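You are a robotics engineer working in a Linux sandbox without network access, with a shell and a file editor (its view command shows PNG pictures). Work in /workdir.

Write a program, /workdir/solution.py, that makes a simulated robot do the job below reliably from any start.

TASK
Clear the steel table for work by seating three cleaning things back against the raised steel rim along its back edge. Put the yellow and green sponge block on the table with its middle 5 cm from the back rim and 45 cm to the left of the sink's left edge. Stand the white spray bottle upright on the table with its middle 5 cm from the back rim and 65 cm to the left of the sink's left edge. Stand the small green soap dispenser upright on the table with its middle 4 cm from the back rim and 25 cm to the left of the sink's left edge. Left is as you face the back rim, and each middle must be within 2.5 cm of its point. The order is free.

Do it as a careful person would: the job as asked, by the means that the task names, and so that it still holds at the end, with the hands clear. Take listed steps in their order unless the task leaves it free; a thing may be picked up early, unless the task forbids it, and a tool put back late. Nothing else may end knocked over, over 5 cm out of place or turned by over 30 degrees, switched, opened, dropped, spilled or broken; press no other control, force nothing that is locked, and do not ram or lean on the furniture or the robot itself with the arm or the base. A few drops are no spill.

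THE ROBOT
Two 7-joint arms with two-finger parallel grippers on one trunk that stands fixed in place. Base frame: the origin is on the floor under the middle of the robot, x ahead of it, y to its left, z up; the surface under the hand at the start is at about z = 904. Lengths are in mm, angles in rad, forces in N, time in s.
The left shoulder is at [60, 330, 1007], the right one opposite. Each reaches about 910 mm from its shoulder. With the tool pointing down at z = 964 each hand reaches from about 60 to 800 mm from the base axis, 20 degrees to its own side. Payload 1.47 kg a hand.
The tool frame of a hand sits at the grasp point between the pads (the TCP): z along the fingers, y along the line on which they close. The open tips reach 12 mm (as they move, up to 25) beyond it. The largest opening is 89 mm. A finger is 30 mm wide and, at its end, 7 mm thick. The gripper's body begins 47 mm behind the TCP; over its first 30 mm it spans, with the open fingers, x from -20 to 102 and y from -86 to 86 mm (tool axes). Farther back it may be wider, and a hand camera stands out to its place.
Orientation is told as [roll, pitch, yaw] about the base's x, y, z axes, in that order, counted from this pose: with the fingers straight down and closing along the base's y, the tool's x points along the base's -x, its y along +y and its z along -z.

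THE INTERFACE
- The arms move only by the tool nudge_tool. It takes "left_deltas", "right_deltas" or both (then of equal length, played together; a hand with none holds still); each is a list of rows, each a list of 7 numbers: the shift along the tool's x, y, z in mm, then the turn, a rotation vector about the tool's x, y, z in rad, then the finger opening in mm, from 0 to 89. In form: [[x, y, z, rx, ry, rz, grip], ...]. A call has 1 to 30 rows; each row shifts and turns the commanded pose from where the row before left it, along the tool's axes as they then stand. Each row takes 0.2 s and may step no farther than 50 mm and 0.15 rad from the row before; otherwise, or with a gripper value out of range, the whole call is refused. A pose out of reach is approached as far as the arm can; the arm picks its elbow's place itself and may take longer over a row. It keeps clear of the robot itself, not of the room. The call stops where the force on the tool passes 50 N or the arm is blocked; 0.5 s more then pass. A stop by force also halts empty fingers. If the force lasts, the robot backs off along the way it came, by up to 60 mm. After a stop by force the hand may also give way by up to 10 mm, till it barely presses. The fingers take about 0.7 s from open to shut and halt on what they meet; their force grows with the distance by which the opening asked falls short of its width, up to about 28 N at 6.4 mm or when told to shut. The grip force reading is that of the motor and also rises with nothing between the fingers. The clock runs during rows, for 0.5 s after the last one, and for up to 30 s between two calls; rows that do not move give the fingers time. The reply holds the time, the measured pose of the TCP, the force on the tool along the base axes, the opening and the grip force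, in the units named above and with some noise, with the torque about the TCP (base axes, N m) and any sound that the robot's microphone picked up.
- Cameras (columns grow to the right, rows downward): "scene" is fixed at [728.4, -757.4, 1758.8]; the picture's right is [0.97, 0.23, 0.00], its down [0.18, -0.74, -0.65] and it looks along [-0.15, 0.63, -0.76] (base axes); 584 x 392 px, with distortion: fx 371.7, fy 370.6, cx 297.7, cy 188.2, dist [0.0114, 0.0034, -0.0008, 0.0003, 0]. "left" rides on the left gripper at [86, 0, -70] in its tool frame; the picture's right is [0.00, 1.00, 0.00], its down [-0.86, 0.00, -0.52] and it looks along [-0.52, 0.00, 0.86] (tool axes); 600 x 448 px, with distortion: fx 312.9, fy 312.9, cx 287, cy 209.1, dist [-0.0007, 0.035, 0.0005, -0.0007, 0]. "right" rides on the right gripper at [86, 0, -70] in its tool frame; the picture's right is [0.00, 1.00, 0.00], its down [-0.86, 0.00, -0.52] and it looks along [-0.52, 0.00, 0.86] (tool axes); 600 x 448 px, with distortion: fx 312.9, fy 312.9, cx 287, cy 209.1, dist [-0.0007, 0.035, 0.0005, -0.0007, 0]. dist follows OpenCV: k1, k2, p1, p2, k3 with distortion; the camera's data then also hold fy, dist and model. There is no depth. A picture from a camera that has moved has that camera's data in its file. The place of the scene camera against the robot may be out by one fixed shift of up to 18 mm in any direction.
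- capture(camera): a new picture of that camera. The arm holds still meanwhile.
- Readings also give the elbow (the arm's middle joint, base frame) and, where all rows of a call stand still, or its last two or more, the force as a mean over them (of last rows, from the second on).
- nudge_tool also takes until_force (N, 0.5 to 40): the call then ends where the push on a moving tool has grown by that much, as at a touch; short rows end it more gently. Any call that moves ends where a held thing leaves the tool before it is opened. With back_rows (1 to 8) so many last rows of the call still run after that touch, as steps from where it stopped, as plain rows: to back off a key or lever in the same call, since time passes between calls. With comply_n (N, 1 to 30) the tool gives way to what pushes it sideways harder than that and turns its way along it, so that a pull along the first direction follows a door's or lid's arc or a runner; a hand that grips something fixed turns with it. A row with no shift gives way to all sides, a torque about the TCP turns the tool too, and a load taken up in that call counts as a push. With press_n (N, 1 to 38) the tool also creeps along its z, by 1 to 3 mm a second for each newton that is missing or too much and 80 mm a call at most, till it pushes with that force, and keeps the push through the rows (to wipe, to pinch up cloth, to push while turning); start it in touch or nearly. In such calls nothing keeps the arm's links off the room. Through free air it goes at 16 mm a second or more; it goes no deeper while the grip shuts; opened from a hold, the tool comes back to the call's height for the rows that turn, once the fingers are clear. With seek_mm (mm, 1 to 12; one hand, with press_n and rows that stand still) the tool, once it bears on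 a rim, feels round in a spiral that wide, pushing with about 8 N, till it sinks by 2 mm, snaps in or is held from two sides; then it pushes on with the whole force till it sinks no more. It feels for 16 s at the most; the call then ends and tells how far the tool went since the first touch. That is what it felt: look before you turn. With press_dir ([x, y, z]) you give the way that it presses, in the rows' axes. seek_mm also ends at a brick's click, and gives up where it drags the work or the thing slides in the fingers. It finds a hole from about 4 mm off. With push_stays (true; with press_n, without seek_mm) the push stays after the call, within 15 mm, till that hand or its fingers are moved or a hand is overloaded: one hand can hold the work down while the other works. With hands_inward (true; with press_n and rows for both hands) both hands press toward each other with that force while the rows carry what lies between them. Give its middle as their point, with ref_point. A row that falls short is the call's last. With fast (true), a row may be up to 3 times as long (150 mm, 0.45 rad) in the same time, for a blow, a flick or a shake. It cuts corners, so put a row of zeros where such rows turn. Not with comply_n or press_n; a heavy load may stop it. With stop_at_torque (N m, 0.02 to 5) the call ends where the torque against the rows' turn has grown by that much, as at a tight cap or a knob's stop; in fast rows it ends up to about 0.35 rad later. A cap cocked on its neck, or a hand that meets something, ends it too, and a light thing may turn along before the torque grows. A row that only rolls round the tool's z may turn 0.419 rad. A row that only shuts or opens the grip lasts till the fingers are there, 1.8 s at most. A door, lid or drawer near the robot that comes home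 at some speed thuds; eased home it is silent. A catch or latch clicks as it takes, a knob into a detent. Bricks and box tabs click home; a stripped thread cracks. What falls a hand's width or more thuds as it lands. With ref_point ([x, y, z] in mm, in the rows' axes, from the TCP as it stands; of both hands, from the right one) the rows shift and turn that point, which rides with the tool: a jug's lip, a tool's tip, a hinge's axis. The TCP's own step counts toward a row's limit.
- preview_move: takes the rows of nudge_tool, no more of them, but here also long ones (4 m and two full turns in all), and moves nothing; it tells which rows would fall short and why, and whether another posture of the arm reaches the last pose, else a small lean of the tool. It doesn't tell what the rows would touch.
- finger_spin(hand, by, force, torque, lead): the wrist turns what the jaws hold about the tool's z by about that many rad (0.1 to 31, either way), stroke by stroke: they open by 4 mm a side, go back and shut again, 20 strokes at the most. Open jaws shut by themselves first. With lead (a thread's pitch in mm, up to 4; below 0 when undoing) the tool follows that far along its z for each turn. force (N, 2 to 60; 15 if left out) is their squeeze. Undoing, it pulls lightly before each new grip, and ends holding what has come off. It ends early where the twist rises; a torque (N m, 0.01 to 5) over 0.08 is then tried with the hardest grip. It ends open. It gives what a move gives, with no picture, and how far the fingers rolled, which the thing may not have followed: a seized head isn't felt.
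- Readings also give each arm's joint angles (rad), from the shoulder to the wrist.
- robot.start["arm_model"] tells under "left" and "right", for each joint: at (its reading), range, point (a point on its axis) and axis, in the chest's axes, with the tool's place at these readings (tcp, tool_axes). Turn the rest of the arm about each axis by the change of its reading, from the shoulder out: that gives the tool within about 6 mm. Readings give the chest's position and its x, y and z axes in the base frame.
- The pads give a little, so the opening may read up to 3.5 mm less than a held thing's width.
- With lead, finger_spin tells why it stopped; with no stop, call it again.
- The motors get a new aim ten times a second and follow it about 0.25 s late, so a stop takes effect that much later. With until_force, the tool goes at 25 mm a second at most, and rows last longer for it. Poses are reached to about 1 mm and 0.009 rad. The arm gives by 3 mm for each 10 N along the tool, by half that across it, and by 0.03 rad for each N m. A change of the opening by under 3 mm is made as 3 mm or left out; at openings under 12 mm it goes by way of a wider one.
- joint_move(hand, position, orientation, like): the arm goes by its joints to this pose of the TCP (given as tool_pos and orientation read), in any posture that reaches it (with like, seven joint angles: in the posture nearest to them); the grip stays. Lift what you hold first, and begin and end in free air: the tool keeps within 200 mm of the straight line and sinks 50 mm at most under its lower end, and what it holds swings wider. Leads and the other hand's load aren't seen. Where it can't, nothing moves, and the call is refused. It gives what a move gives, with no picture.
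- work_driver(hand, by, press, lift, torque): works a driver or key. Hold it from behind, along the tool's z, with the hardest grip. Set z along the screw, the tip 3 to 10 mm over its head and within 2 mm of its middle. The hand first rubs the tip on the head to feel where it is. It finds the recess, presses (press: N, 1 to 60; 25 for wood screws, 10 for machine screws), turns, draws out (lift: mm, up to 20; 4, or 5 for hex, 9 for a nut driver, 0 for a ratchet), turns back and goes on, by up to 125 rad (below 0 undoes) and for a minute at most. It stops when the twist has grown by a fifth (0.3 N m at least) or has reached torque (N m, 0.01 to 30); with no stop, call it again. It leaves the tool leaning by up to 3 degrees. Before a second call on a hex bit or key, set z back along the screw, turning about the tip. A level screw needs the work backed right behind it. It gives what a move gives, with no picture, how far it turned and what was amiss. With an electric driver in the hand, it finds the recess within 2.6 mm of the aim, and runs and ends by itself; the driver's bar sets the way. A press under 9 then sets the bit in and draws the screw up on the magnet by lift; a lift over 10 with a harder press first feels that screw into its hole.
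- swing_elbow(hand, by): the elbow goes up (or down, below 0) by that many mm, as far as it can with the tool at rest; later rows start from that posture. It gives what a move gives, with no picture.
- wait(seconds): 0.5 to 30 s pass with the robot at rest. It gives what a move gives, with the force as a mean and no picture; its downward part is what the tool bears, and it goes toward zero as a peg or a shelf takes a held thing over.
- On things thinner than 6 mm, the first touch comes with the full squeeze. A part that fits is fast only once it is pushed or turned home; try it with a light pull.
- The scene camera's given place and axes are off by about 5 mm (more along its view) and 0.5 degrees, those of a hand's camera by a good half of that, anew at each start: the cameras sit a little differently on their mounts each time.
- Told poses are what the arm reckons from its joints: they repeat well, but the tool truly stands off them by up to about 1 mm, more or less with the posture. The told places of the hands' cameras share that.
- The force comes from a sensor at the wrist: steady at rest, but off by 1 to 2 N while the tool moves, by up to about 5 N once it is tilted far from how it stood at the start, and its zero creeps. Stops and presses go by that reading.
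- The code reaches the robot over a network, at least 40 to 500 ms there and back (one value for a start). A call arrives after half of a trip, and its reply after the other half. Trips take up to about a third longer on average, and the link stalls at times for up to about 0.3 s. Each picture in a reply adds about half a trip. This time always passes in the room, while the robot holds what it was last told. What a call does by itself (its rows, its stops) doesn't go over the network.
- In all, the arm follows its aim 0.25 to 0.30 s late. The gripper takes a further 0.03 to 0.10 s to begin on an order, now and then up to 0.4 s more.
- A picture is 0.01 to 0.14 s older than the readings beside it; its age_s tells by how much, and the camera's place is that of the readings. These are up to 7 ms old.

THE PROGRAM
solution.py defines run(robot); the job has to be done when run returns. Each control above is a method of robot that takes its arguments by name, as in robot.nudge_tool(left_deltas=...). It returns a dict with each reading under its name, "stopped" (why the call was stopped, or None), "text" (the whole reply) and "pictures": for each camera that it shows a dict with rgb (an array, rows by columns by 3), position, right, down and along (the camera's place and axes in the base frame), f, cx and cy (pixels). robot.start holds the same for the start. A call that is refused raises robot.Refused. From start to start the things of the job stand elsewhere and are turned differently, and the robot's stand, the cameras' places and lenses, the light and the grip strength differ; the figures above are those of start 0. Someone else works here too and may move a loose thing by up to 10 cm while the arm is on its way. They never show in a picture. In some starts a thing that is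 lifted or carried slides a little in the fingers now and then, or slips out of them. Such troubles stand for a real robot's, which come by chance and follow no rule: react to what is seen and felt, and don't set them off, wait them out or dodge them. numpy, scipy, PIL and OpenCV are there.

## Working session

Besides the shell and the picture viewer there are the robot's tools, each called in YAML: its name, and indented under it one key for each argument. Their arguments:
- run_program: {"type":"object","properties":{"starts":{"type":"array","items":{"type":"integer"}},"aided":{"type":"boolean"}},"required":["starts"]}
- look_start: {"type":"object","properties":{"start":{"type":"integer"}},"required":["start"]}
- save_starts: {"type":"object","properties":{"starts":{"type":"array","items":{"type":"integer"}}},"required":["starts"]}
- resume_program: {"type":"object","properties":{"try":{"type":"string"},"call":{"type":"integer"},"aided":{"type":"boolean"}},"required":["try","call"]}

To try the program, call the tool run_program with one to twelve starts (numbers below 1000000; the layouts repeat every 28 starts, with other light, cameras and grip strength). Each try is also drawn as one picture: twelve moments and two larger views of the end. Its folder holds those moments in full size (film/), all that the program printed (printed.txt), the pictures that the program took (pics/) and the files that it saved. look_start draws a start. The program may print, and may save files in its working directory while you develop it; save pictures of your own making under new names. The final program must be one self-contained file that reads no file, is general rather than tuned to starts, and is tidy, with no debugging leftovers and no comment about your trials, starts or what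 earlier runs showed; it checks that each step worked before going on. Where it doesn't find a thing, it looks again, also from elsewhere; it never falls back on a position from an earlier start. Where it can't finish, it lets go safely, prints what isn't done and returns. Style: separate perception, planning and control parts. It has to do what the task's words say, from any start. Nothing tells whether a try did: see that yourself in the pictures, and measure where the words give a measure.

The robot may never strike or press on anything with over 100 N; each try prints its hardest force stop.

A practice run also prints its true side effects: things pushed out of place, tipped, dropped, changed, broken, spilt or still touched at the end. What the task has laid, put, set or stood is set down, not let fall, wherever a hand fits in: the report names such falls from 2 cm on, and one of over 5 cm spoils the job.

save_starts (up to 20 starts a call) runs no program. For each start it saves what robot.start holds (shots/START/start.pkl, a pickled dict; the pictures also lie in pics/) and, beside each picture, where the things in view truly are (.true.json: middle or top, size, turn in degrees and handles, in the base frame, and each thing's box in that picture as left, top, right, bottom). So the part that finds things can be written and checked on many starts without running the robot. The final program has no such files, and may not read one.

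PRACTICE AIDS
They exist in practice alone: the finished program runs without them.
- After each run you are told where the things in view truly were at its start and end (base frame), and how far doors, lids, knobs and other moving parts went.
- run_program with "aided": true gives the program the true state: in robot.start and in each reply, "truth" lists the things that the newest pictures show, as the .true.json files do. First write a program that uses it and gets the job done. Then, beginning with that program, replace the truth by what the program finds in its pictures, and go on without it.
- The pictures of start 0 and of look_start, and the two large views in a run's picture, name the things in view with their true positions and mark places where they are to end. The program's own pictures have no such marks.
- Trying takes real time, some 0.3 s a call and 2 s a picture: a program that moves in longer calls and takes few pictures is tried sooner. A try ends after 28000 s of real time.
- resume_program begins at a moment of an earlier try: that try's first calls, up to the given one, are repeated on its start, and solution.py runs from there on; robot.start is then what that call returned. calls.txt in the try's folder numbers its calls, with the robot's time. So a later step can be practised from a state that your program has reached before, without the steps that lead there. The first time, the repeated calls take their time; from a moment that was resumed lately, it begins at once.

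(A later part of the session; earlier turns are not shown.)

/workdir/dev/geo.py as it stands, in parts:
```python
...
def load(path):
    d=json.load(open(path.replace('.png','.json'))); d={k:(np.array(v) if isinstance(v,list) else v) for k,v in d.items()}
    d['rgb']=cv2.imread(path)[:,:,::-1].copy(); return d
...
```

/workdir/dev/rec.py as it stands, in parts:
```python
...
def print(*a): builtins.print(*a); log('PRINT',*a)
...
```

```bash
cd /workdir && for s in 26 30 32 36; do echo "=== $s"; grep -n "MOVE\|PRINT\|LET_GO\|touch height\|TRUTH\|slip \|stopped" runs/017_start$s/log.txt | cut -c1-150 | awk 'NR<=60'; done
```

```text
=== 26
29:MOVE soap dispenser right seat [ 425.  -218.5 1034.8] [83.  0. 70.] place [ 783.4 -250.5 1034.8] [60.  0. 70.] miss 0
53:        slip [-1.  1.  0.  0. -3.] true rel [-56.2   0.7  29.7] 1
57:        slip [-1.  1.  0.  0. -3.] true rel [-55.7   0.6  29.6] 0
62:        slip [-1.  1.  0.  0. -3.] true rel [-56.5   0.1  29.5] 0
66:        slip [-1.   1.  -0.8  0.  -3. ] true rel [-55.7   0.8  29.6] 0
70:        slip [-1.  1.  0.  0. -3.] true rel [-55.7   0.2  29.4] 0
73:        slip [-2.  1.  0.  0. -3.] true rel [-56.2   0.5  29.7] 1
77:    119.1 r [783.3, -251.2, 1035.6] F [0.1, 0.0, 0.2] g 30.4 27.2 ([788.0, -244.0, 973.0], -113.0, 0) stopped in row 10 (right hand): the force on 
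79:   touch height 0.8
83:        slip None true rel [-57.1   1.3 115.1] 0
85:LET_GO cpu 1 bench [-1.4 -1.5] 0.0 | spr [ 1.1 -0.3] 2 miss 394 | soa [0.9 1.7] 0 miss 2 | spo [ 0.2 -0.4] 0 miss 234 litter [[703.0, 385.0, 35.0, 
95:MOVE sponge left seat [558.2  42.6 934.2] [-90.   0.  48.] place [767.  -36.4 934.2] [-60.   0.  48.] miss 9
124:        slip [ 0.  10.  -6.8  0.   0. ] true rel [-8.4  0.7 18.8] None
127:        slip [ 0.  10.  -6.8  0.  -1.5] true rel [-7.9  1.  18.6] None
130:        slip [ 0.   9.  -6.   0.  -1.5] true rel [-8.1  1.  18.7] None
133:        slip [ 0.   9.  -5.2  0.  -1.5] true rel [-8.1  1.5 18.8] None
136:        slip [ 0.   9.  -5.2 -0.8 -1.5] true rel [-8.7  1.3 18.7] None
140:    187.9 l [767.2, -35.9, 937.4] F [0.0, 0.3, 2.4] g 46.4 6.8 ([770.0, -44.0, 921.0], None, None) stopped in row 8 (left hand): the force on the 
143:   touch height 3.2
147:        slip None true rel [-6.4  0.4 97.3] None
149:LET_GO cpu 0 bench [-1.4 -1.5] 0.0 | spr [ 1.1 -0.3] 2 miss 394 | soa [0.9 1.7] 0 miss 2 | spo [-0.1 -0.5] -0 miss 10 litter [[703.0, 385.0, 35.0,
159:MOVE spray bottle left seat [ 443.7  -69.9 1102.8] [51.5  0.  70. ] place [ 770.   148.4 1102.8] [40.  0. 70.] miss 0
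185:        slip [-1.   1.   0.8  3.   0. ] true rel [-55.7  -2.2  34.2] 0
189:        slip [0.  2.  0.8 1.5 0. ] true rel [-55.6  -1.9  33.7] 0
193:        slip [-4.   4.  -0.7  0.   3. ] true rel [-59.4  -1.9  35.2] 0
197:        slip [-4.   3.  -0.7  0.8  3. ] true rel [-59.   -2.1  35. ] 1
201:        slip [-4.   2.  -1.5  0.8  3. ] true rel [-59.   -2.3  34.2] 0
205:        slip [-6.3  2.8 -5.2  0.   4.5] true rel [-64.1  -1.6  31.8] 3
209:    268.9 l [725.3, 148.0, 1110.5] F [0.8, 0.3, -3.5] g 32.5 27.9 ([736.0, 158.0, 1040.0], -95.0, 2) stopped in row 8 (left hand): the force on th
212:   touch height 7.7
216:        slip [1.7 9.8 0.  0.7 4.5] true rel [-53.4  -0.2  41.1] 1
219:        slip [1.7 9.8 0.  0.7 4.5] true rel [-52.9  -0.6  40.7] 1
223:    292.0 l [770.6, 148.1, 1102.9] F [0.3, 0.0, -3.3] g 32.5 27.2 ([786.0, 161.0, 1039.0], -97.0, 1) stopped in row 13 (left hand): the force on t
225:   touch height 0.1
229:        slip None true rel [-52.8   1.  125.4] 0
231:LET_GO cpu 1 bench [-1.4 -1.5] 0.0 | spr [-0.3 -1.2] 1 miss 8 | soa [0.9 1.7] 0 miss 2 | spo [-0.1 -0.5] -0 miss 10 litter [[703.0, 385.0, 35.0, 3
=== 30
30:MOVE spray bottle left seat [ 630.8  230.4 1100.9] [30.  0. 80.] place [ 873.5  301.1 1100.9] [30.  0. 80.] miss 0
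55:        slip [ 0.  -1.  -0.8  0.8  0. ] true rel [-59.1  -3.4  23.3] 1
58:        slip [ 0.  -1.  -1.5  1.5  0. ] true rel [-58.7  -3.2  23.4] 1
61:        slip [ 0.  -1.  -0.8  1.5  0. ] true rel [-59.2  -3.1  23.7] 1
64:        slip [ 0.  -1.  -0.8  1.5  0. ] true rel [-58.1  -2.8  23.2] 1
67:        slip [ 0.  -1.  -0.8  1.5  0. ] true rel [-58.6  -2.8  24. ] 1
70:    101.3 l [872.7, 301.6, 1107.6] F [0.8, 0.3, -3.8] g 32.3 22.8 ([882.0, 310.0, 1039.0], -87.0, 0) stopped in row 6 (left hand): the force on the
73:   touch height 6.7
77:        slip [-22.8   1.9   3.  -21.8  -6. ] true rel [-59.   -3.4 108.5] 0
82:        slip None true rel [-58.9  -3.2 108.8] 0
84:LET_GO cpu 2 bench [2.9 0. ] 0.0 | spr [0.6 0.6] -0 miss 1 | soa [1.5 0.3] 0 miss 413 | spo [2.3 0.7] 0 miss 252 litter [[667.0, 449.0, 29.0, 8.0],
94:MOVE sponge left seat [ 778.5 -101.4  939.3] [-72.  10.  48.] place [857.  126.8 939.3] [-50.  10.  48.] miss 12
116:        slip [ -3.1  10.5  -0.8  -1.5 -12. ] true rel [-1.   2.3 36.8] None
120:    177.1 l [776.2, -103.8, 943.0] F [0.3, 0.2, 2.5] g 45.6 4.9 ([786.0, -129.0, 921.0], None, None) stopped in row 8 (left hand): the force on th
123:   touch height 3.7
127:        slip [ -4.   10.3   1.5   0.  -12. ] true rel [-0.7  2.6 36.7] None
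131:    192.3 l [777.1, -104.6, 942.3] F [-0.1, 0.0, 2.3] g 46.1 5.5 ([787.0, -130.0, 921.0], None, None) stopped in row 9 (left hand): the force on t
134:   touch height 3.0
138:        slip [ -0.   11.3  -2.2  -2.2 -12. ] true rel [-0.4  2.5 37.2] None
141:        slip [ -0.   12.3  -2.2  -3.  -13.5] true rel [ 0.   2.5 37.3] None
145:    210.9 l [789.0, -26.4, 942.9] F [-0.1, 0.0, 2.2] g 45.1 5.8 ([802.0, -51.0, 921.0], None, None) stopped in row 8 (left hand): the force on the
148:   touch height 3.6
152:        slip [ -4.1  10.5   2.2  -8.2 -16.5] true rel [ 0.5  2.8 37.2] None
155:        slip [ -5.1  11.5   2.2 -11.2 -18. ] true rel [ 0.   1.8 37.6] None
159:    229.4 l [799.6, 49.6, 942.7] F [0.2, 0.3, 2.4] g 45.6 5.3 ([816.0, 27.0, 921.0], None, None) stopped in row 8 (left hand): the force on the to
162:   touch height 3.4
166:        slip [ -0.   11.3  -2.2  -3.  -12. ] true rel [-0.7  2.2 37.7] None
169:        slip [ -0.1  11.2  -3.   -3.7 -12. ] true rel [-0.6  2.5 37.5] None
172:        slip [ -0.1  10.2  -2.2  -6.8 -15. ] true rel [ 0.1  1.8 37.4] None
176:    251.4 l [857.3, 127.5, 942.3] F [-0.1, 0.0, 2.8] g 45.1 5.3 ([877.0, 107.0, 920.0], None, None) stopped in row 9 (left hand): the force on the
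178:   touch height 3.0
182:        slip None true rel [  1.1   4.6 116.7] None
184:LET_GO cpu 0 bench [2.9 0. ] 0.0 | spr [0.6 0.6] -0 miss 1 | soa [1.5 0.3] 0 miss 413 | spo [-0.1 -2.1] 0 miss 12 litter [[667.0, 449.0, 29.0, 8.0
205:MOVE soap dispenser right seat [ 489.5   27.1 1034.8] [30.  0. 70.] place [ 884.   -95.2 1034.8] [30.  0. 70.] miss 0
228:        slip [0.  0.  0.  0.8 0. ] true rel [-56.   -1.5  28.7] 1
232:        slip [0.  0.  0.  0.8 0. ] true rel [-55.6  -1.1  29.2] 1
236:        slip [0. 0. 0. 0. 0.] true rel [-56.3  -0.7  28.9] 1
240:        slip [-1.   1.  -0.8  0.   0. ] true rel [-55.7  -1.3  28.4] 1
244:        slip [-1.  1.  0.  0.  0.] true rel [-56.8  -0.8  29.2] 0
248:        slip [0.  0.  0.  0.8 0. ] true rel [-55.9  -1.4  29.3] 1
252:        slip [0.  0.  0.  0.8 0. ] true rel [-56.1  -0.9  29.2] 1
256:        slip [-1.   0.   0.   0.8 -1.5] true rel [-56.4  -1.3  28.9] 1
260:        slip [ 0.   0.   0.   0.8 -1.5] true rel [-56.5  -1.3  29.2] 1
264:        slip [0.  0.  0.  0.8 0. ] true rel [-55.7  -1.4  29.3] 1
268:        slip [0.  0.  0.  0.8 0. ] true rel [-56.3  -0.6  28.5] 1
272:        slip [0.  0.  0.  0.8 0. ] true rel [-56.4  -0.9  28.9] 1
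276:        slip [ 0.   0.   0.   0.8 -1.5] true rel [-56.2  -1.3  28.6] 0
280:        slip [ 0.   0.   0.   0.  -1.5] true rel [-56.3  -1.6  29.1] 1
284:        slip [-1.   0.   0.   0.  -1.5] true rel [-56.3  -0.6  28.8] 0
288:        slip [ 0.   0.   0.   0.  -1.5] true rel [-56.1  -0.7  29.4] 0
292:        slip [ 0.   0.   0.   0.  -1.5] true rel [-55.7  -0.8  29.3] 0
296:        slip [ 0.   0.   0.  -0.8 -1.5] true rel [-56.1  -1.2  29. ] 0
300:        slip [ 0.   0.   0.   0.  -1.5] true rel [-56.1  -1.2  29.1] 0
304:        slip [-1.   0.   0.   0.  -1.5] true rel [-56.3  -1.4  29.3] 0
309:    352.1 r [840.2, -90.5, 1035.2] F [-0.2, 0.2, 0.7] g 30.4 22.6 ([847.0, -86.0, 973.0], -90.0, 0) stopped in row 19 (right hand): the force on t
311:   touch height 0.4
315:        slip None true rel [-56.6  -0.7 113.7] 0
317:LET_GO cpu 1 bench [2.9 0. ] 0.0 | spr [0.6 0.6] -0 miss 1 | soa [2.1 0.7] 0 miss 44 | spo [-0.1 -2.1] 0 miss 12 litter [[667.0, 449.0, 29.0, 8.0]
318:PRINT Starting over with the soap dispenser: it keeps slipping or sticking.
328:MOVE soap dispenser right seat [ 839.4  -88.9 1034.8] [20.3  0.  70. ] place [ 883.2  -93.5 1034.8] [20.  0. 70.] miss 0
=== 32
29:MOVE spray bottle left seat [ 713.7  142.3 1100.9] [31.5  0.  80. ] place [ 821.7  151.1 1100.9] [30.  0. 80.] miss 0
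48:        slip [-3.   2.   2.2  3.   0. ] true rel [-59.8  -2.8  22.8] 0
51:        slip [-2.   2.   1.5  3.   0. ] true rel [-59.2  -3.3  22.3] 0
54:        slip [-2.   1.   0.7  3.   0. ] true rel [-58.7  -3.1  23. ] 1
58:    92.8 l [821.0, 150.1, 1102.6] F [-1.2, -2.0, -3.6] g 32.3 28.6 ([831.0, 155.0, 1041.0], -91.0, 3) stopped in row 11 (left hand): the force on t
61:   touch height 1.7
65:        slip [-29.6   3.9  -7.5 -34.5  -6. ] true rel [-59.2   4.9  99.2] 3
70:        slip [-32.6   3.9 -10.5 -34.5  -6. ] true rel [-60.7   8.2 103.7] 0
72:LET_GO cpu 2 bench [1.1 0. ] 0.0 | spr [ 0.8 -1.2] 0 miss 12 | soa [ 0.9 -0.2] 0 miss 213 | spo [2.1 0.8] 0 miss 290 litter [[620.0, 300.0, 28.0, 8
82:MOVE soap dispenser right seat [ 620.  -234.9 1034.8] [40.  0. 70.] place [ 833.2 -246.6 1034.8] [40.  0. 70.] miss 0
106:        slip [0.  0.  0.  1.5 0. ] true rel [-55.3  -0.3  29.1] 1
110:        slip [0.  0.  0.  1.5 0. ] true rel [-55.6  -0.2  29. ] 0
113:        slip [-1.   0.   0.   1.5  0. ] true rel [-56.4  -0.7  28.2] 1
116:        slip [ 0.   0.   0.   0.  -1.5] true rel [-55.8  -0.   29.3] 0
119:        slip [-2.3 -0.3  0.8 -0.8 -6. ] true rel [-58.3  -0.9  29.8] 1
122:    164.9 r [833.2, -246.4, 1037.0] F [-0.1, 0.1, -0.2] g 30.4 27.4 ([839.0, -241.0, 973.0], -92.0, 1) stopped in row 8 (right hand): the force on
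125:   touch height 2.2
129:        slip None true rel [-56.   -1.9 114.8] 0
131:LET_GO cpu 1 bench [1.1 0. ] 0.0 | spr [ 0.8 -1.2] 0 miss 12 | soa [0.9 0.8] 0 miss 1 | spo [2.1 0.8] 0 miss 290 litter [[620.0, 300.0, 28.0, 8.0]
141:MOVE sponge right seat [544.1  -2.2 934.2] [90.  0. 48.] place [818.1 -40.  934.2] [-0.  0. 48.] miss 7
165:        slip [-0.2  9.4 -4.5 -0.8 -1.5] true rel [-8.5  0.5 18.9] None
168:        slip [-0.2  9.4 -5.2 -0.8 -1.5] true rel [-9.2 -0.3 19.1] None
171:        slip [-0.2 10.4 -5.2 -0.8 -1.5] true rel [-9.4 -0.6 18.7] None
174:        slip [-1.2 10.4 -4.5 -0.8 -1.5] true rel [-10.1   0.3  19.2] None
177:        slip [-0.2  9.4 -4.5 -0.8 -1.5] true rel [-9.3 -0.  19.5] None
181:    231.0 r [818.0, -39.9, 938.4] F [-0.1, -0.8, 2.2] g 46.0 6.8 ([826.0, -40.0, 921.0], None, None) stopped in row 7 (right hand): the force on t
184:   touch height 4.2
188:        slip None true rel [-7.7  0.3 98.7] None
190:LET_GO cpu 1 bench [1.1 0. ] 0.0 | spr [ 0.8 -1.2] 0 miss 12 | soa [0.9 0.8] 0 miss 1 | spo [ 2.  -0.6] 0 miss 6 litter [[620.0, 300.0, 28.0, 8.0]
=== 36
29:MOVE spray bottle left seat [ 643.7  142.5 1100.9] [30.  0. 80.] place [ 771.1   99.6 1100.9] [30.  0. 80.] miss 0
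48:        slip [ 0.  -1.  -2.2  0.8  0. ] true rel [-59.4  -2.5  23.2] 0
51:        slip [ 0.  -2.  -2.2  0.8  0. ] true rel [-58.5  -2.7  23.5] 0
54:        slip [ 0.  -2.  -2.2  0.8  0. ] true rel [-58.7  -2.7  23.5] 0
57:        slip [ 0.  -2.  -3.   0.8  0. ] true rel [-59.2  -2.2  23.7] 0
61:    102.1 l [773.4, 101.9, 1101.3] F [-0.1, 0.6, -1.8] g 32.5 20.6 ([785.0, 110.0, 1040.0], -90.0, 2) stopped in row 11 (left hand): the force on t
64:   touch height 0.4
68:        slip [-23.8   7.9  -4.5 -29.2  -4.5] true rel [-56.7  -1.4 119.2] 0
73:        slip [-25.8  11.   -9.8 -34.5  -6. ] true rel [-57.2  -0.5 120.2] 0
75:LET_GO cpu 2 bench [ 0.5 -1.5] 0.0 | spr [0.3 0.6] -0 miss 12 | soa [1.8 1.6] 0 miss 195 | spo [ 0.1 -2.2] 0 miss 459 litter [[470.0, 249.0, 29.0, 
85:MOVE soap dispenser right seat [ 643.6 -432.2 1034.8] [10.  0. 70.] place [ 780.3 -293.3 1034.8] [10.  0. 70.] miss 0
104:        slip [-1.   0.   0.  -0.8  0. ] true rel [-55.8   1.4  28.4] 0
107:        slip [-1.  0.  0.  0.  0.] true rel [-55.7   1.7  28.8] 0
110:        slip [-1.   0.  -0.8 -0.8  0. ] true rel [-55.4   1.6  28.3] 0
113:        slip [-1.   0.  -0.8  0.   0. ] true rel [-55.5   2.   28.2] 0
116:        slip [-1.  -1.   1.5  0.  -1.5] true rel [-55.6   1.5  28. ] 0
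119:    173.3 r [780.1, -293.8, 1033.8] F [0.0, 0.5, -0.4] g 30.4 20.5 ([788.0, -294.0, 973.0], -90.0, 0) stopped in row 10 (right hand): the force on
121:   touch height -1.0
125:        slip None true rel [-55.8   1.7 112.7] 0
127:LET_GO cpu 1 bench [ 0.5 -1.5] 0.0 | spr [0.3 0.6] -0 miss 12 | soa [1.1 2. ] -2 miss 1 | spo [ 0.1 -2.2] 0 miss 459 litter [[470.0, 249.0, 29.0, 
137:MOVE sponge right seat [360.1  86.8 934.9] [90.  0. 38.] place [768.5 -91.5 934.9] [-0.  0. 38.] miss 7
159:        slip [  4.   8. -15.   0.   0.] true rel [-8.3  0.8 19.1] None
162:        slip [  4.   8. -15.   0.   0.] true rel [-8.4  0.6 19.2] None
165:        slip [  4.   8. -15.   0.   0.] true rel [-8.7  1.1 19.6] None
168:        slip [  4.    8.  -14.2   0.    0. ] true rel [-8.2  0.9 19. ] None
171:        slip [  4.    8.  -14.2   0.    0. ] true rel [-8.2  1.5 18.8] None
174:        slip [  4.    8.  -13.5   0.    0. ] true rel [-7.6  1.5 19.7] None
177:        slip [  4.    8.  -13.5   0.    0. ] true rel [-7.2  0.9 19.2] None
180:        slip [  4.    8.  -13.5   0.    0. ] true rel [-7.5  0.9 19.5] None
184:    250.8 r [768.9, -92.1, 938.5] F [-0.8, 0.4, 1.4] g 47.2 6.2 ([775.0, -93.0, 921.0], None, None) stopped in row 7 (right hand): the force on th
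187:   touch height 3.6
191:        slip None true rel [-6.3  1.1 98.2] None
193:LET_GO cpu 1 bench [ 0.5 -1.5] 0.0 | spr [0.3 0.6] -0 miss 12 | soa [1.1 2. ] -2 miss 1 | spo [1.2 1.1] 1 miss 7 litter [[470.0, 249.0, 29.0, 8.0]
```

```bash
cd /workdir && sed -n 44,74p runs/017_start32/log.txt | cut -c1-170; echo ....; sed -n 56,76p runs/017_start36/log.txt | cut -c1-170; echo ....; sed -n 222,262p runs/017_start30/log.txt | cut -c1-260; echo ...; sed -n 180,232p runs/017_start26/log.txt | cut -c1-170
```

```text
        track spr [ 0.7 -1.4] -0
    73.5 l [714.2, 142.4, 1101.5] F [-2.0, 0.2, 0.2] g 32.3 27.9 ([723.0, 151.0, 1039.0], -90.0, 0)
    75.4 l [714.1, 141.5, 1127.9] F [-1.1, -1.2, -8.3] g 32.3 28.0 ([723.0, 150.0, 1066.0], -90.0, 0)
      shot 13 left carry
        slip [-3.   2.   2.2  3.   0. ] true rel [-59.8  -2.8  22.8] 0
    79.9 l [776.6, 151.2, 1129.2] F [-1.3, -1.4, -8.0] g 32.3 28.1 ([786.0, 160.0, 1067.0], -91.0, 0)
      shot 14 left carry
        slip [-2.   2.   1.5  3.   0. ] true rel [-59.2  -3.3  22.3] 0
    83.4 l [821.5, 151.0, 1128.8] F [-1.6, -1.2, -7.9] g 32.3 28.0 ([831.0, 160.0, 1067.0], -91.0, 1)
      shot 15 left carry
        slip [-2.   1.   0.7  3.   0. ] true rel [-58.7  -3.1  23. ] 1
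SET_DOWN
    85.5 l [821.2, 151.3, 1131.0] F [-1.4, -1.4, -7.7] g 32.3 27.5 ([831.0, 157.0, 1069.0], -91.0, 2)
    89.8 l [821.5, 150.3, 1110.7] F [-1.3, -1.5, -7.8] g 32.3 28.0 ([831.0, 156.0, 1049.0], -91.0, 3)
    92.8 l [821.0, 150.1, 1102.6] F [-1.2, -2.0, -3.6] g 32.3 28.6 ([831.0, 155.0, 1041.0], -91.0, 3) stopped in row 11 (left hand): the force on the tool changed by as m
    95.0 l [821.0, 149.6, 1102.4] F [-1.0, -2.6, 0.9] g 42.0 0.8 ([831.0, 152.0, 1040.0], -91.0, 2)
    96.3 l [821.9, 151.1, 1101.3] F [-1.1, -2.9, -0.1] g 42.0 0.0 ([832.0, 152.0, 1040.0], -91.0, 2)
   touch height 1.7
    99.4 l [821.9, 151.1, 1101.3] F [-1.0, -2.4, 0.2] g 88.8 0.1 ([818.0, 162.0, 1042.0], -91.0, 8)
    102.7 l [749.3, 109.5, 1116.0] F [-1.2, -1.4, -0.1] g 88.8 0.1 ([844.0, 148.0, 1040.0], -91.0, 5)
      shot 16 left let_go
        slip [-29.6   3.9  -7.5 -34.5  -6. ] true rel [-59.2   4.9  99.2] 3
    108.3 l [821.3, 151.3, 1100.5] F [-1.4, -1.7, 0.0] g 88.8 0.0 ([833.0, 149.0, 1039.0], -91.0, 0)
    110.4 l [821.1, 151.5, 1100.6] F [-1.5, -1.6, 0.0] g 88.8 0.0 ([833.0, 149.0, 1039.0], -91.0, 0)
    113.7 l [750.1, 109.7, 1117.0] F [-1.2, -1.4, -0.2] g 88.8 0.0 ([833.0, 149.0, 1039.0], -91.0, 0)
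      shot 17 left let_go
        slip [-32.6   3.9 -10.5 -34.5  -6. ] true rel [-60.7   8.2 103.7] 0
        track spr [ 0.8 -1.2] 0
LET_GO cpu 2 bench [1.1 0. ] 0.0 | spr [ 0.8 -1.2] 0 miss 12 | soa [ 0.9 -0.2] 0 miss 213 | spo [2.1 0.8] 0 miss 290 litter [[620.0, 300.0, 28.0, 8.0], [757.0, 386.0, 35.
    117.0 l [749.6, 109.5, 1244.3] F [-1.4, -1.4, -0.2] g 88.8 0.1 ([833.0, 149.0, 1039.0], -91.0, 0)
    120.6 l [400.1, 295.5, 1414.0] F [-1.1, -0.8, 0.3] g 88.8 0.0 ([833.0, 149.0, 1039.0], -91.0, 0)
....
      shot 16 left carry
        slip [ 0.  -2.  -3.   0.8  0. ] true rel [-59.2  -2.2  23.7] 0
SET_DOWN
    95.0 l [773.2, 101.5, 1128.1] F [-0.8, -0.3, -6.2] g 32.5 21.0 ([786.0, 110.0, 1066.0], -89.0, 3)
    99.1 l [772.4, 100.4, 1109.7] F [-0.9, -1.3, -6.3] g 32.5 21.0 ([785.0, 109.0, 1048.0], -89.0, 2)
    102.1 l [773.4, 101.9, 1101.3] F [-0.1, 0.6, -1.8] g 32.5 20.6 ([785.0, 110.0, 1040.0], -90.0, 2) stopped in row 11 (left hand): the force on the tool changed by as m
    104.3 l [773.2, 101.6, 1101.3] F [-0.7, -0.3, 1.2] g 42.0 0.1 ([791.0, 112.0, 1039.0], -90.0, 0)
    105.7 l [770.4, 98.7, 1101.3] F [-0.5, -0.7, 1.2] g 42.0 0.1 ([791.0, 112.0, 1039.0], -90.0, 0)
   touch height 0.4
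    108.1 l [770.4, 99.1, 1101.3] F [-0.5, -0.7, 1.1] g 88.9 0.0 ([791.0, 112.0, 1039.0], -90.0, 0)
    111.5 l [698.4, 57.7, 1115.9] F [-0.8, -0.4, 1.2] g 88.9 0.0 ([791.0, 112.0, 1039.0], -90.0, 0)
      shot 17 left let_go
        slip [-23.8   7.9  -4.5 -29.2  -4.5] true rel [-56.7  -1.4 119.2] 0
    117.1 l [769.9, 98.1, 1100.8] F [-1.0, -0.6, 1.0] g 88.9 0.0 ([791.0, 112.0, 1039.0], -90.0, 0)
    119.3 l [769.8, 98.1, 1100.9] F [-1.0, -0.7, 0.9] g 88.9 0.1 ([791.0, 112.0, 1039.0], -90.0, 0)
    122.7 l [698.3, 57.2, 1117.2] F [-0.6, -0.1, 1.0] g 88.9 0.0 ([791.0, 112.0, 1039.0], -90.0, 0)
      shot 18 left let_go
        slip [-25.8  11.   -9.8 -34.5  -6. ] true rel [-57.2  -0.5 120.2] 0
        track spr [0.3 0.6] -0
LET_GO cpu 2 bench [ 0.5 -1.5] 0.0 | spr [0.3 0.6] -0 miss 12 | soa [1.8 1.6] 0 miss 195 | spo [ 0.1 -2.2] 0 miss 459 litter [[470.0, 249.0, 29.0, 8.0], [708.0, 336.0, 35
    126.2 l [697.8, 57.2, 1244.4] F [-0.8, -0.8, 0.6] g 88.9 0.1 ([791.0, 112.0, 1039.0], -90.0, 0)
....
    295.1 r [490.1, 27.5, 1034.7] F [-0.4, -0.1, 0.8] g 65.9 0.1 ([497.0, 32.0, 972.0], -90.0, 0)
      shot 47 right take
        track soa [2.3 0. ] 0
    297.4 r [490.1, 27.4, 1034.9] F [-0.6, 0.1, 0.8] g 30.4 22.5 ([497.0, 32.0, 973.0], -90.0, 0)
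    299.2 r [490.1, 27.6, 1061.4] F [-0.3, 0.0, -2.0] g 30.4 22.3 ([496.0, 33.0, 999.0], -90.0, 1)
      shot 48 right carry
        slip [0.  0.  0.  0.8 0. ] true rel [-56.   -1.5  28.7] 1
        track spo [10.3  2.9] 2
    303.7 r [559.5, 2.7, 1060.2] F [-0.3, 0.0, -1.9] g 30.4 22.6 ([566.0, 8.0, 998.0], -90.0, 1)
      shot 49 right carry
        slip [0.  0.  0.  0.8 0. ] true rel [-55.6  -1.1  29.2] 1
        track spo [6.1 2.8] 2
    308.2 r [629.6, -21.7, 1060.8] F [-0.3, 0.2, -1.8] g 30.4 22.5 ([636.0, -17.0, 998.0], -90.0, 1)
      shot 50 right carry
        slip [0. 0. 0. 0. 0.] true rel [-56.3  -0.7  28.9] 1
        track spo [5.9 2.6] 0
    312.7 r [699.1, -46.1, 1061.0] F [0.1, -0.1, -1.9] g 30.4 22.8 ([705.0, -41.0, 998.0], -90.0, 1)
      shot 51 right carry
        slip [-1.   1.  -0.8  0.   0. ] true rel [-55.7  -1.3  28.4] 1
        track spo [5.3 3.2] 0
    317.2 r [769.2, -70.6, 1061.3] F [-0.2, -0.1, -1.9] g 30.4 23.2 ([776.0, -66.0, 999.0], -90.0, 0)
      shot 52 right carry
        slip [-1.  1.  0.  0.  0.] true rel [-56.8  -0.8  29.2] 0
        track spo [2.7 2.1] 2
    321.6 r [836.5, -95.2, 1059.6] F [-0.3, 0.1, -2.0] g 30.4 22.4 ([843.0, -91.0, 997.0], -90.0, 1)
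      shot 53 right carry
        slip [0.  0.  0.  0.8 0. ] true rel [-55.9  -1.4  29.3] 1
        track spo [4.1 3.2] 0
    323.2 r [836.4, -94.7, 1058.7] F [-0.1, 0.0, -2.1] g 30.4 22.4 ([843.0, -90.0, 996.0], -90.0, 1)
      shot 54 right carry
        slip [0.  0.  0.  0.8 0. ] true rel [-56.1  -0.9  29.2] 1
        track spo [4.1 3.2] 1
    324.9 r [836.9, -93.8, 1057.9] F [-0.1, -0.3, -2.0] g 30.4 22.7 ([843.0, -89.0, 995.0], -90.0, 1)
      shot 55 right carry
        slip [-1.   0.   0.   0.8 -1.5] true rel [-56.4  -1.3  28.9] 1
        track spo [3.6 1.4] 0
    326.6 r [837.6, -94.0, 1057.1] F [0.0, 0.1, -2.1] g 30.4 22.7 ([844.0, -89.0, 994.0], -90.0, 1)
      shot 56 right carry
        slip [ 0.   0.   0.   0.8 -1.5] true rel [-56.5  -1.3  29.2] 1
        track spo [3.1 2.2] 1
    328.3 r [837.5, -94.2, 1056.4] F [0.1, -0.1, -2.1] g 30.4 22.9 ([844.0, -89.0, 994.0], -90.0, 1)
...
      shot 41 left take
        track spr [0.6 1. ] -0
    231.4 l [442.1, -69.1, 1102.7] F [-0.3, 0.2, 0.2] g 32.5 27.8 ([449.0, -58.0, 1039.0], -90.0, 0)
    233.4 l [442.7, -69.6, 1130.1] F [0.4, 0.0, -7.3] g 32.5 28.1 ([449.0, -58.0, 1066.0], -91.0, 0)
      shot 42 left carry
        slip [-1.   1.   0.8  3.   0. ] true rel [-55.7  -2.2  34.2] 0
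        track spo [-2.  -0.7] 4
    238.6 l [499.4, -26.5, 1130.8] F [0.3, 0.0, -7.7] g 32.5 27.9 ([506.0, -16.0, 1067.0], -92.0, 0)
      shot 43 left carry
        slip [0.  2.  0.8 1.5 0. ] true rel [-55.6  -1.9  33.7] 0
        track spo [-0.2  1.4] -0
    243.7 l [555.2, 17.1, 1131.8] F [0.2, -0.3, -7.7] g 32.5 27.4 ([563.0, 28.0, 1064.0], -91.0, 0)
      shot 44 left carry
        slip [-4.   4.  -0.7  0.   3. ] true rel [-59.4  -1.9  35.2] 0
        track spo [0.  0.8] -0
    248.8 l [612.0, 61.4, 1130.4] F [0.0, 0.1, -7.4] g 32.5 27.6 ([619.0, 71.0, 1063.0], -93.0, 1)
      shot 45 left carry
        slip [-4.   3.  -0.7  0.8  3. ] true rel [-59.   -2.1  35. ] 1
        track spo [ 1.6 -1.2] -0
    253.9 l [668.5, 105.1, 1131.1] F [0.3, 0.2, -7.8] g 32.5 27.6 ([676.0, 115.0, 1064.0], -95.0, 0)
      shot 46 left carry
        slip [-4.   2.  -1.5  0.8  3. ] true rel [-59.   -2.3  34.2] 0
        track spo [-0.6 -0. ] 1
    259.0 l [724.9, 147.7, 1130.1] F [-0.1, -0.3, -7.8] g 32.5 28.1 ([730.0, 153.0, 1059.0], -95.0, 3)
      shot 47 left carry
        slip [-6.3  2.8 -5.2  0.   4.5] true rel [-64.1  -1.6  31.8] 3
SET_DOWN
    261.4 l [724.7, 147.9, 1139.1] F [0.2, 0.4, -7.8] g 32.5 27.5 ([735.0, 157.0, 1069.0], -96.0, 2)
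    266.5 l [723.9, 147.4, 1113.6] F [0.0, -0.1, -7.3] g 32.5 27.4 ([734.0, 157.0, 1043.0], -96.0, 2)
    268.9 l [725.3, 148.0, 1110.5] F [0.8, 0.3, -3.5] g 32.5 27.9 ([736.0, 158.0, 1040.0], -95.0, 2) stopped in row 8 (left hand): the force on the tool changed by as muc
    271.2 l [725.6, 148.2, 1110.1] F [0.1, -0.1, 0.1] g 41.7 0.1 ([740.0, 160.0, 1039.0], -96.0, 0)
    273.3 l [724.6, 146.7, 1103.5] F [0.3, 0.1, 0.6] g 41.7 0.1 ([740.0, 160.0, 1039.0], -96.0, 0)
   touch height 7.7
    275.6 l [724.6, 147.2, 1103.0] F [0.4, -1.6, 0.7] g 32.5 27.0 ([740.0, 161.0, 1039.0], -96.0, 0)
    278.0 l [724.6, 147.6, 1131.2] F [0.3, 0.3, -7.8] g 32.5 27.3 ([740.0, 161.0, 1067.0], -96.0, 1)
      shot 48 left carry
        slip [1.7 9.8 0.  0.7 4.5] true rel [-53.4  -0.2  41.1] 1
    282.1 l [769.7, 148.6, 1129.6] F [0.3, 0.3, -7.6] g 32.5 27.5 ([785.0, 162.0, 1066.0], -97.0, 1)
      shot 49 left carry
        slip [1.7 9.8 0.  0.7 4.5] true rel [-52.9  -0.6  40.7] 1
SET_DOWN
    284.2 l [770.8, 148.7, 1132.8] F [0.4, 0.1, -7.5] g 32.5 27.5 ([786.0, 162.0, 1069.0], -96.0, 1)
    288.7 l [770.2, 148.4, 1113.2] F [0.2, -0.1, -7.6] g 32.5 26.9 ([786.0, 162.0, 1050.0], -96.0, 1)
    292.0 l [770.6, 148.1, 1102.9] F [0.3, 0.0, -3.3] g 32.5 27.2 ([786.0, 161.0, 1039.0], -97.0, 1) stopped in row 13 (left hand): the force on the tool changed by as mu
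    294.3 l [770.7, 148.1, 1102.7] F [0.2, 0.2, 0.5] g 42.3 0.2 ([787.0, 160.0, 1039.0], -97.0, 0)
   touch height 0.1
    297.4 l [770.8, 148.1, 1102.8] F [0.1, 0.2, 0.3] g 88.7 0.0 ([787.0, 160.0, 1039.0], -97.0, 0)
    300.8 l [709.7, 97.4, 1131.9] F [0.1, 0.8, 0.2] g 88.7 0.1 ([787.0, 160.0, 1039.0], -97.0, 0)
      shot 50 left let_go
        slip None true rel [-52.8   1.  125.4] 0
        track spr [-0.3 -1.2] 1
LET_GO cpu 1 bench [-1.4 -1.5] 0.0 | spr [-0.3 -1.2] 1 miss 8 | soa [0.9 1.7] 0 miss 2 | spo [-0.1 -0.5] -0 miss 10 litter [[703.0, 385.0, 35.0, 30.0], [334.0, 302.0, 28.
    304.1 l [709.3, 97.4, 1244.4] F [-0.1, -0.3, 0.1] g 88.7 0.1 ([787.0, 160.0, 1039.0], -97.0, 0)
```

```bash
cd /workdir && ls runs/017_start30 && grep -n "32[0-9]\.[0-9]" runs/017_start30/calls.txt | cut -c1-300 | head -20; python3 - <<'E'
import pickle
st,shots=pickle.load(open('/workdir/runs/017_start30/shots.pkl','rb'))
for i in range(47,58):
    r=shots[i]['reading']; print(i,r['clock'],r['stopped'],r['right_tool_pos'],r['right_joint angles'],r['right_elbow'],r['right_moment'],r['right_force'])
print(st['arm_model']['right']['range'])
E
```

```text
calls.txt
film
film.png
log.txt
pics
printed.txt
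shots.pkl
solution.py
164:164 321.6 s nudge_tool
165:165 321.7 s capture
166:166 323.2 s nudge_tool
167:167 323.4 s capture
168:168 324.9 s nudge_tool
169:169 325.0 s capture
170:170 326.6 s nudge_tool
171:171 326.7 s capture
172:172 328.3 s nudge_tool
173:173 328.4 s capture
174:174 329.9 s nudge_tool
47 295.1 None [490.1, 27.5, 1034.7] [-0.934, -0.188, 1.745, 2.553, 0.353, -0.642, -0.016] [64.1, -248.1, 1293.0] [-0.06, 0.09, -0.02] [-0.4, -0.1, 0.8]
48 299.2 None [490.1, 27.6, 1061.4] [-0.501, -0.14, 1.344, 2.522, 0.468, -0.569, -0.157] [59.1, -271.1, 1299.0] [-0.08, 0.08, -0.04] [-0.3, 0.0, -2.0]
49 303.7 None [559.5, 2.7, 1060.2] [-1.36, -0.169, 1.916, 2.416, -0.04, -0.552, 0.199] [93.9, -254.1, 1293.0] [-0.09, 0.11, -0.04] [-0.3, 0.0, -1.9]
50 308.2 None [629.6, -21.7, 1060.8] [-1.922, -0.309, 2.217, 2.194, -0.522, -0.574, 0.618] [140.2, -233.0, 1277.2] [-0.1, 0.11, -0.06] [-0.3, 0.2, -1.8]
51 312.7 None [699.1, -46.1, 1061.0] [-2.32, -0.457, 2.44, 1.899, -0.826, -0.588, 0.908] [197.1, -231.9, 1251.9] [-0.08, 0.13, 0.02] [0.1, -0.1, -1.9]
52 317.2 None [769.2, -70.6, 1061.3] [-2.545, -0.681, 2.477, 1.487, -1.108, -0.628, 1.281] [257.0, -235.0, 1209.0] [-0.06, 0.1, 0.0] [-0.2, -0.1, -1.9]
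53 321.6 None [836.5, -95.2, 1059.6] [-2.845, -1.101, 2.386, 0.557, -1.538, -0.702, 2.098] [337.0, -283.1, 1105.8] [-0.08, 0.1, -0.03] [-0.3, 0.1, -2.0]
54 323.2 None [836.4, -94.7, 1058.7] [-2.843, -1.101, 2.386, 0.557, -1.536, -0.7, 2.096] [337.0, -282.0, 1105.0] [-0.07, 0.09, -0.02] [-0.1, 0.0, -2.1]
55 324.9 None [836.9, -93.8, 1057.9] [-2.843, -1.105, 2.386, 0.553, -1.536, -0.698, 2.098] [337.2, -281.9, 1104.2] [-0.06, 0.11, 0.02] [-0.1, -0.3, -2.0]
56 326.6 None [837.6, -94.0, 1057.1] [-2.848, -1.112, 2.386, 0.541, -1.538, -0.696, 2.103] [338.1, -283.9, 1102.0] [-0.07, 0.1, -0.02] [0.0, 0.1, -2.1]
57 328.3 None [837.5, -94.2, 1056.4] [-2.85, -1.114, 2.386, 0.538, -1.539, -0.698, 2.107] [338.1, -283.9, 1102.0] [-0.06, 0.09, -0.01] [0.1, -0.1, -2.1]
[[-3.05433, 3.05433], [-2.02458, 2.05949], [-3.05433, 3.05433], [-0.05236, 3.15905], [-3.05433, 3.05433], [-1.65806, 3.10669], [-3.05433, 3.05433]]
```

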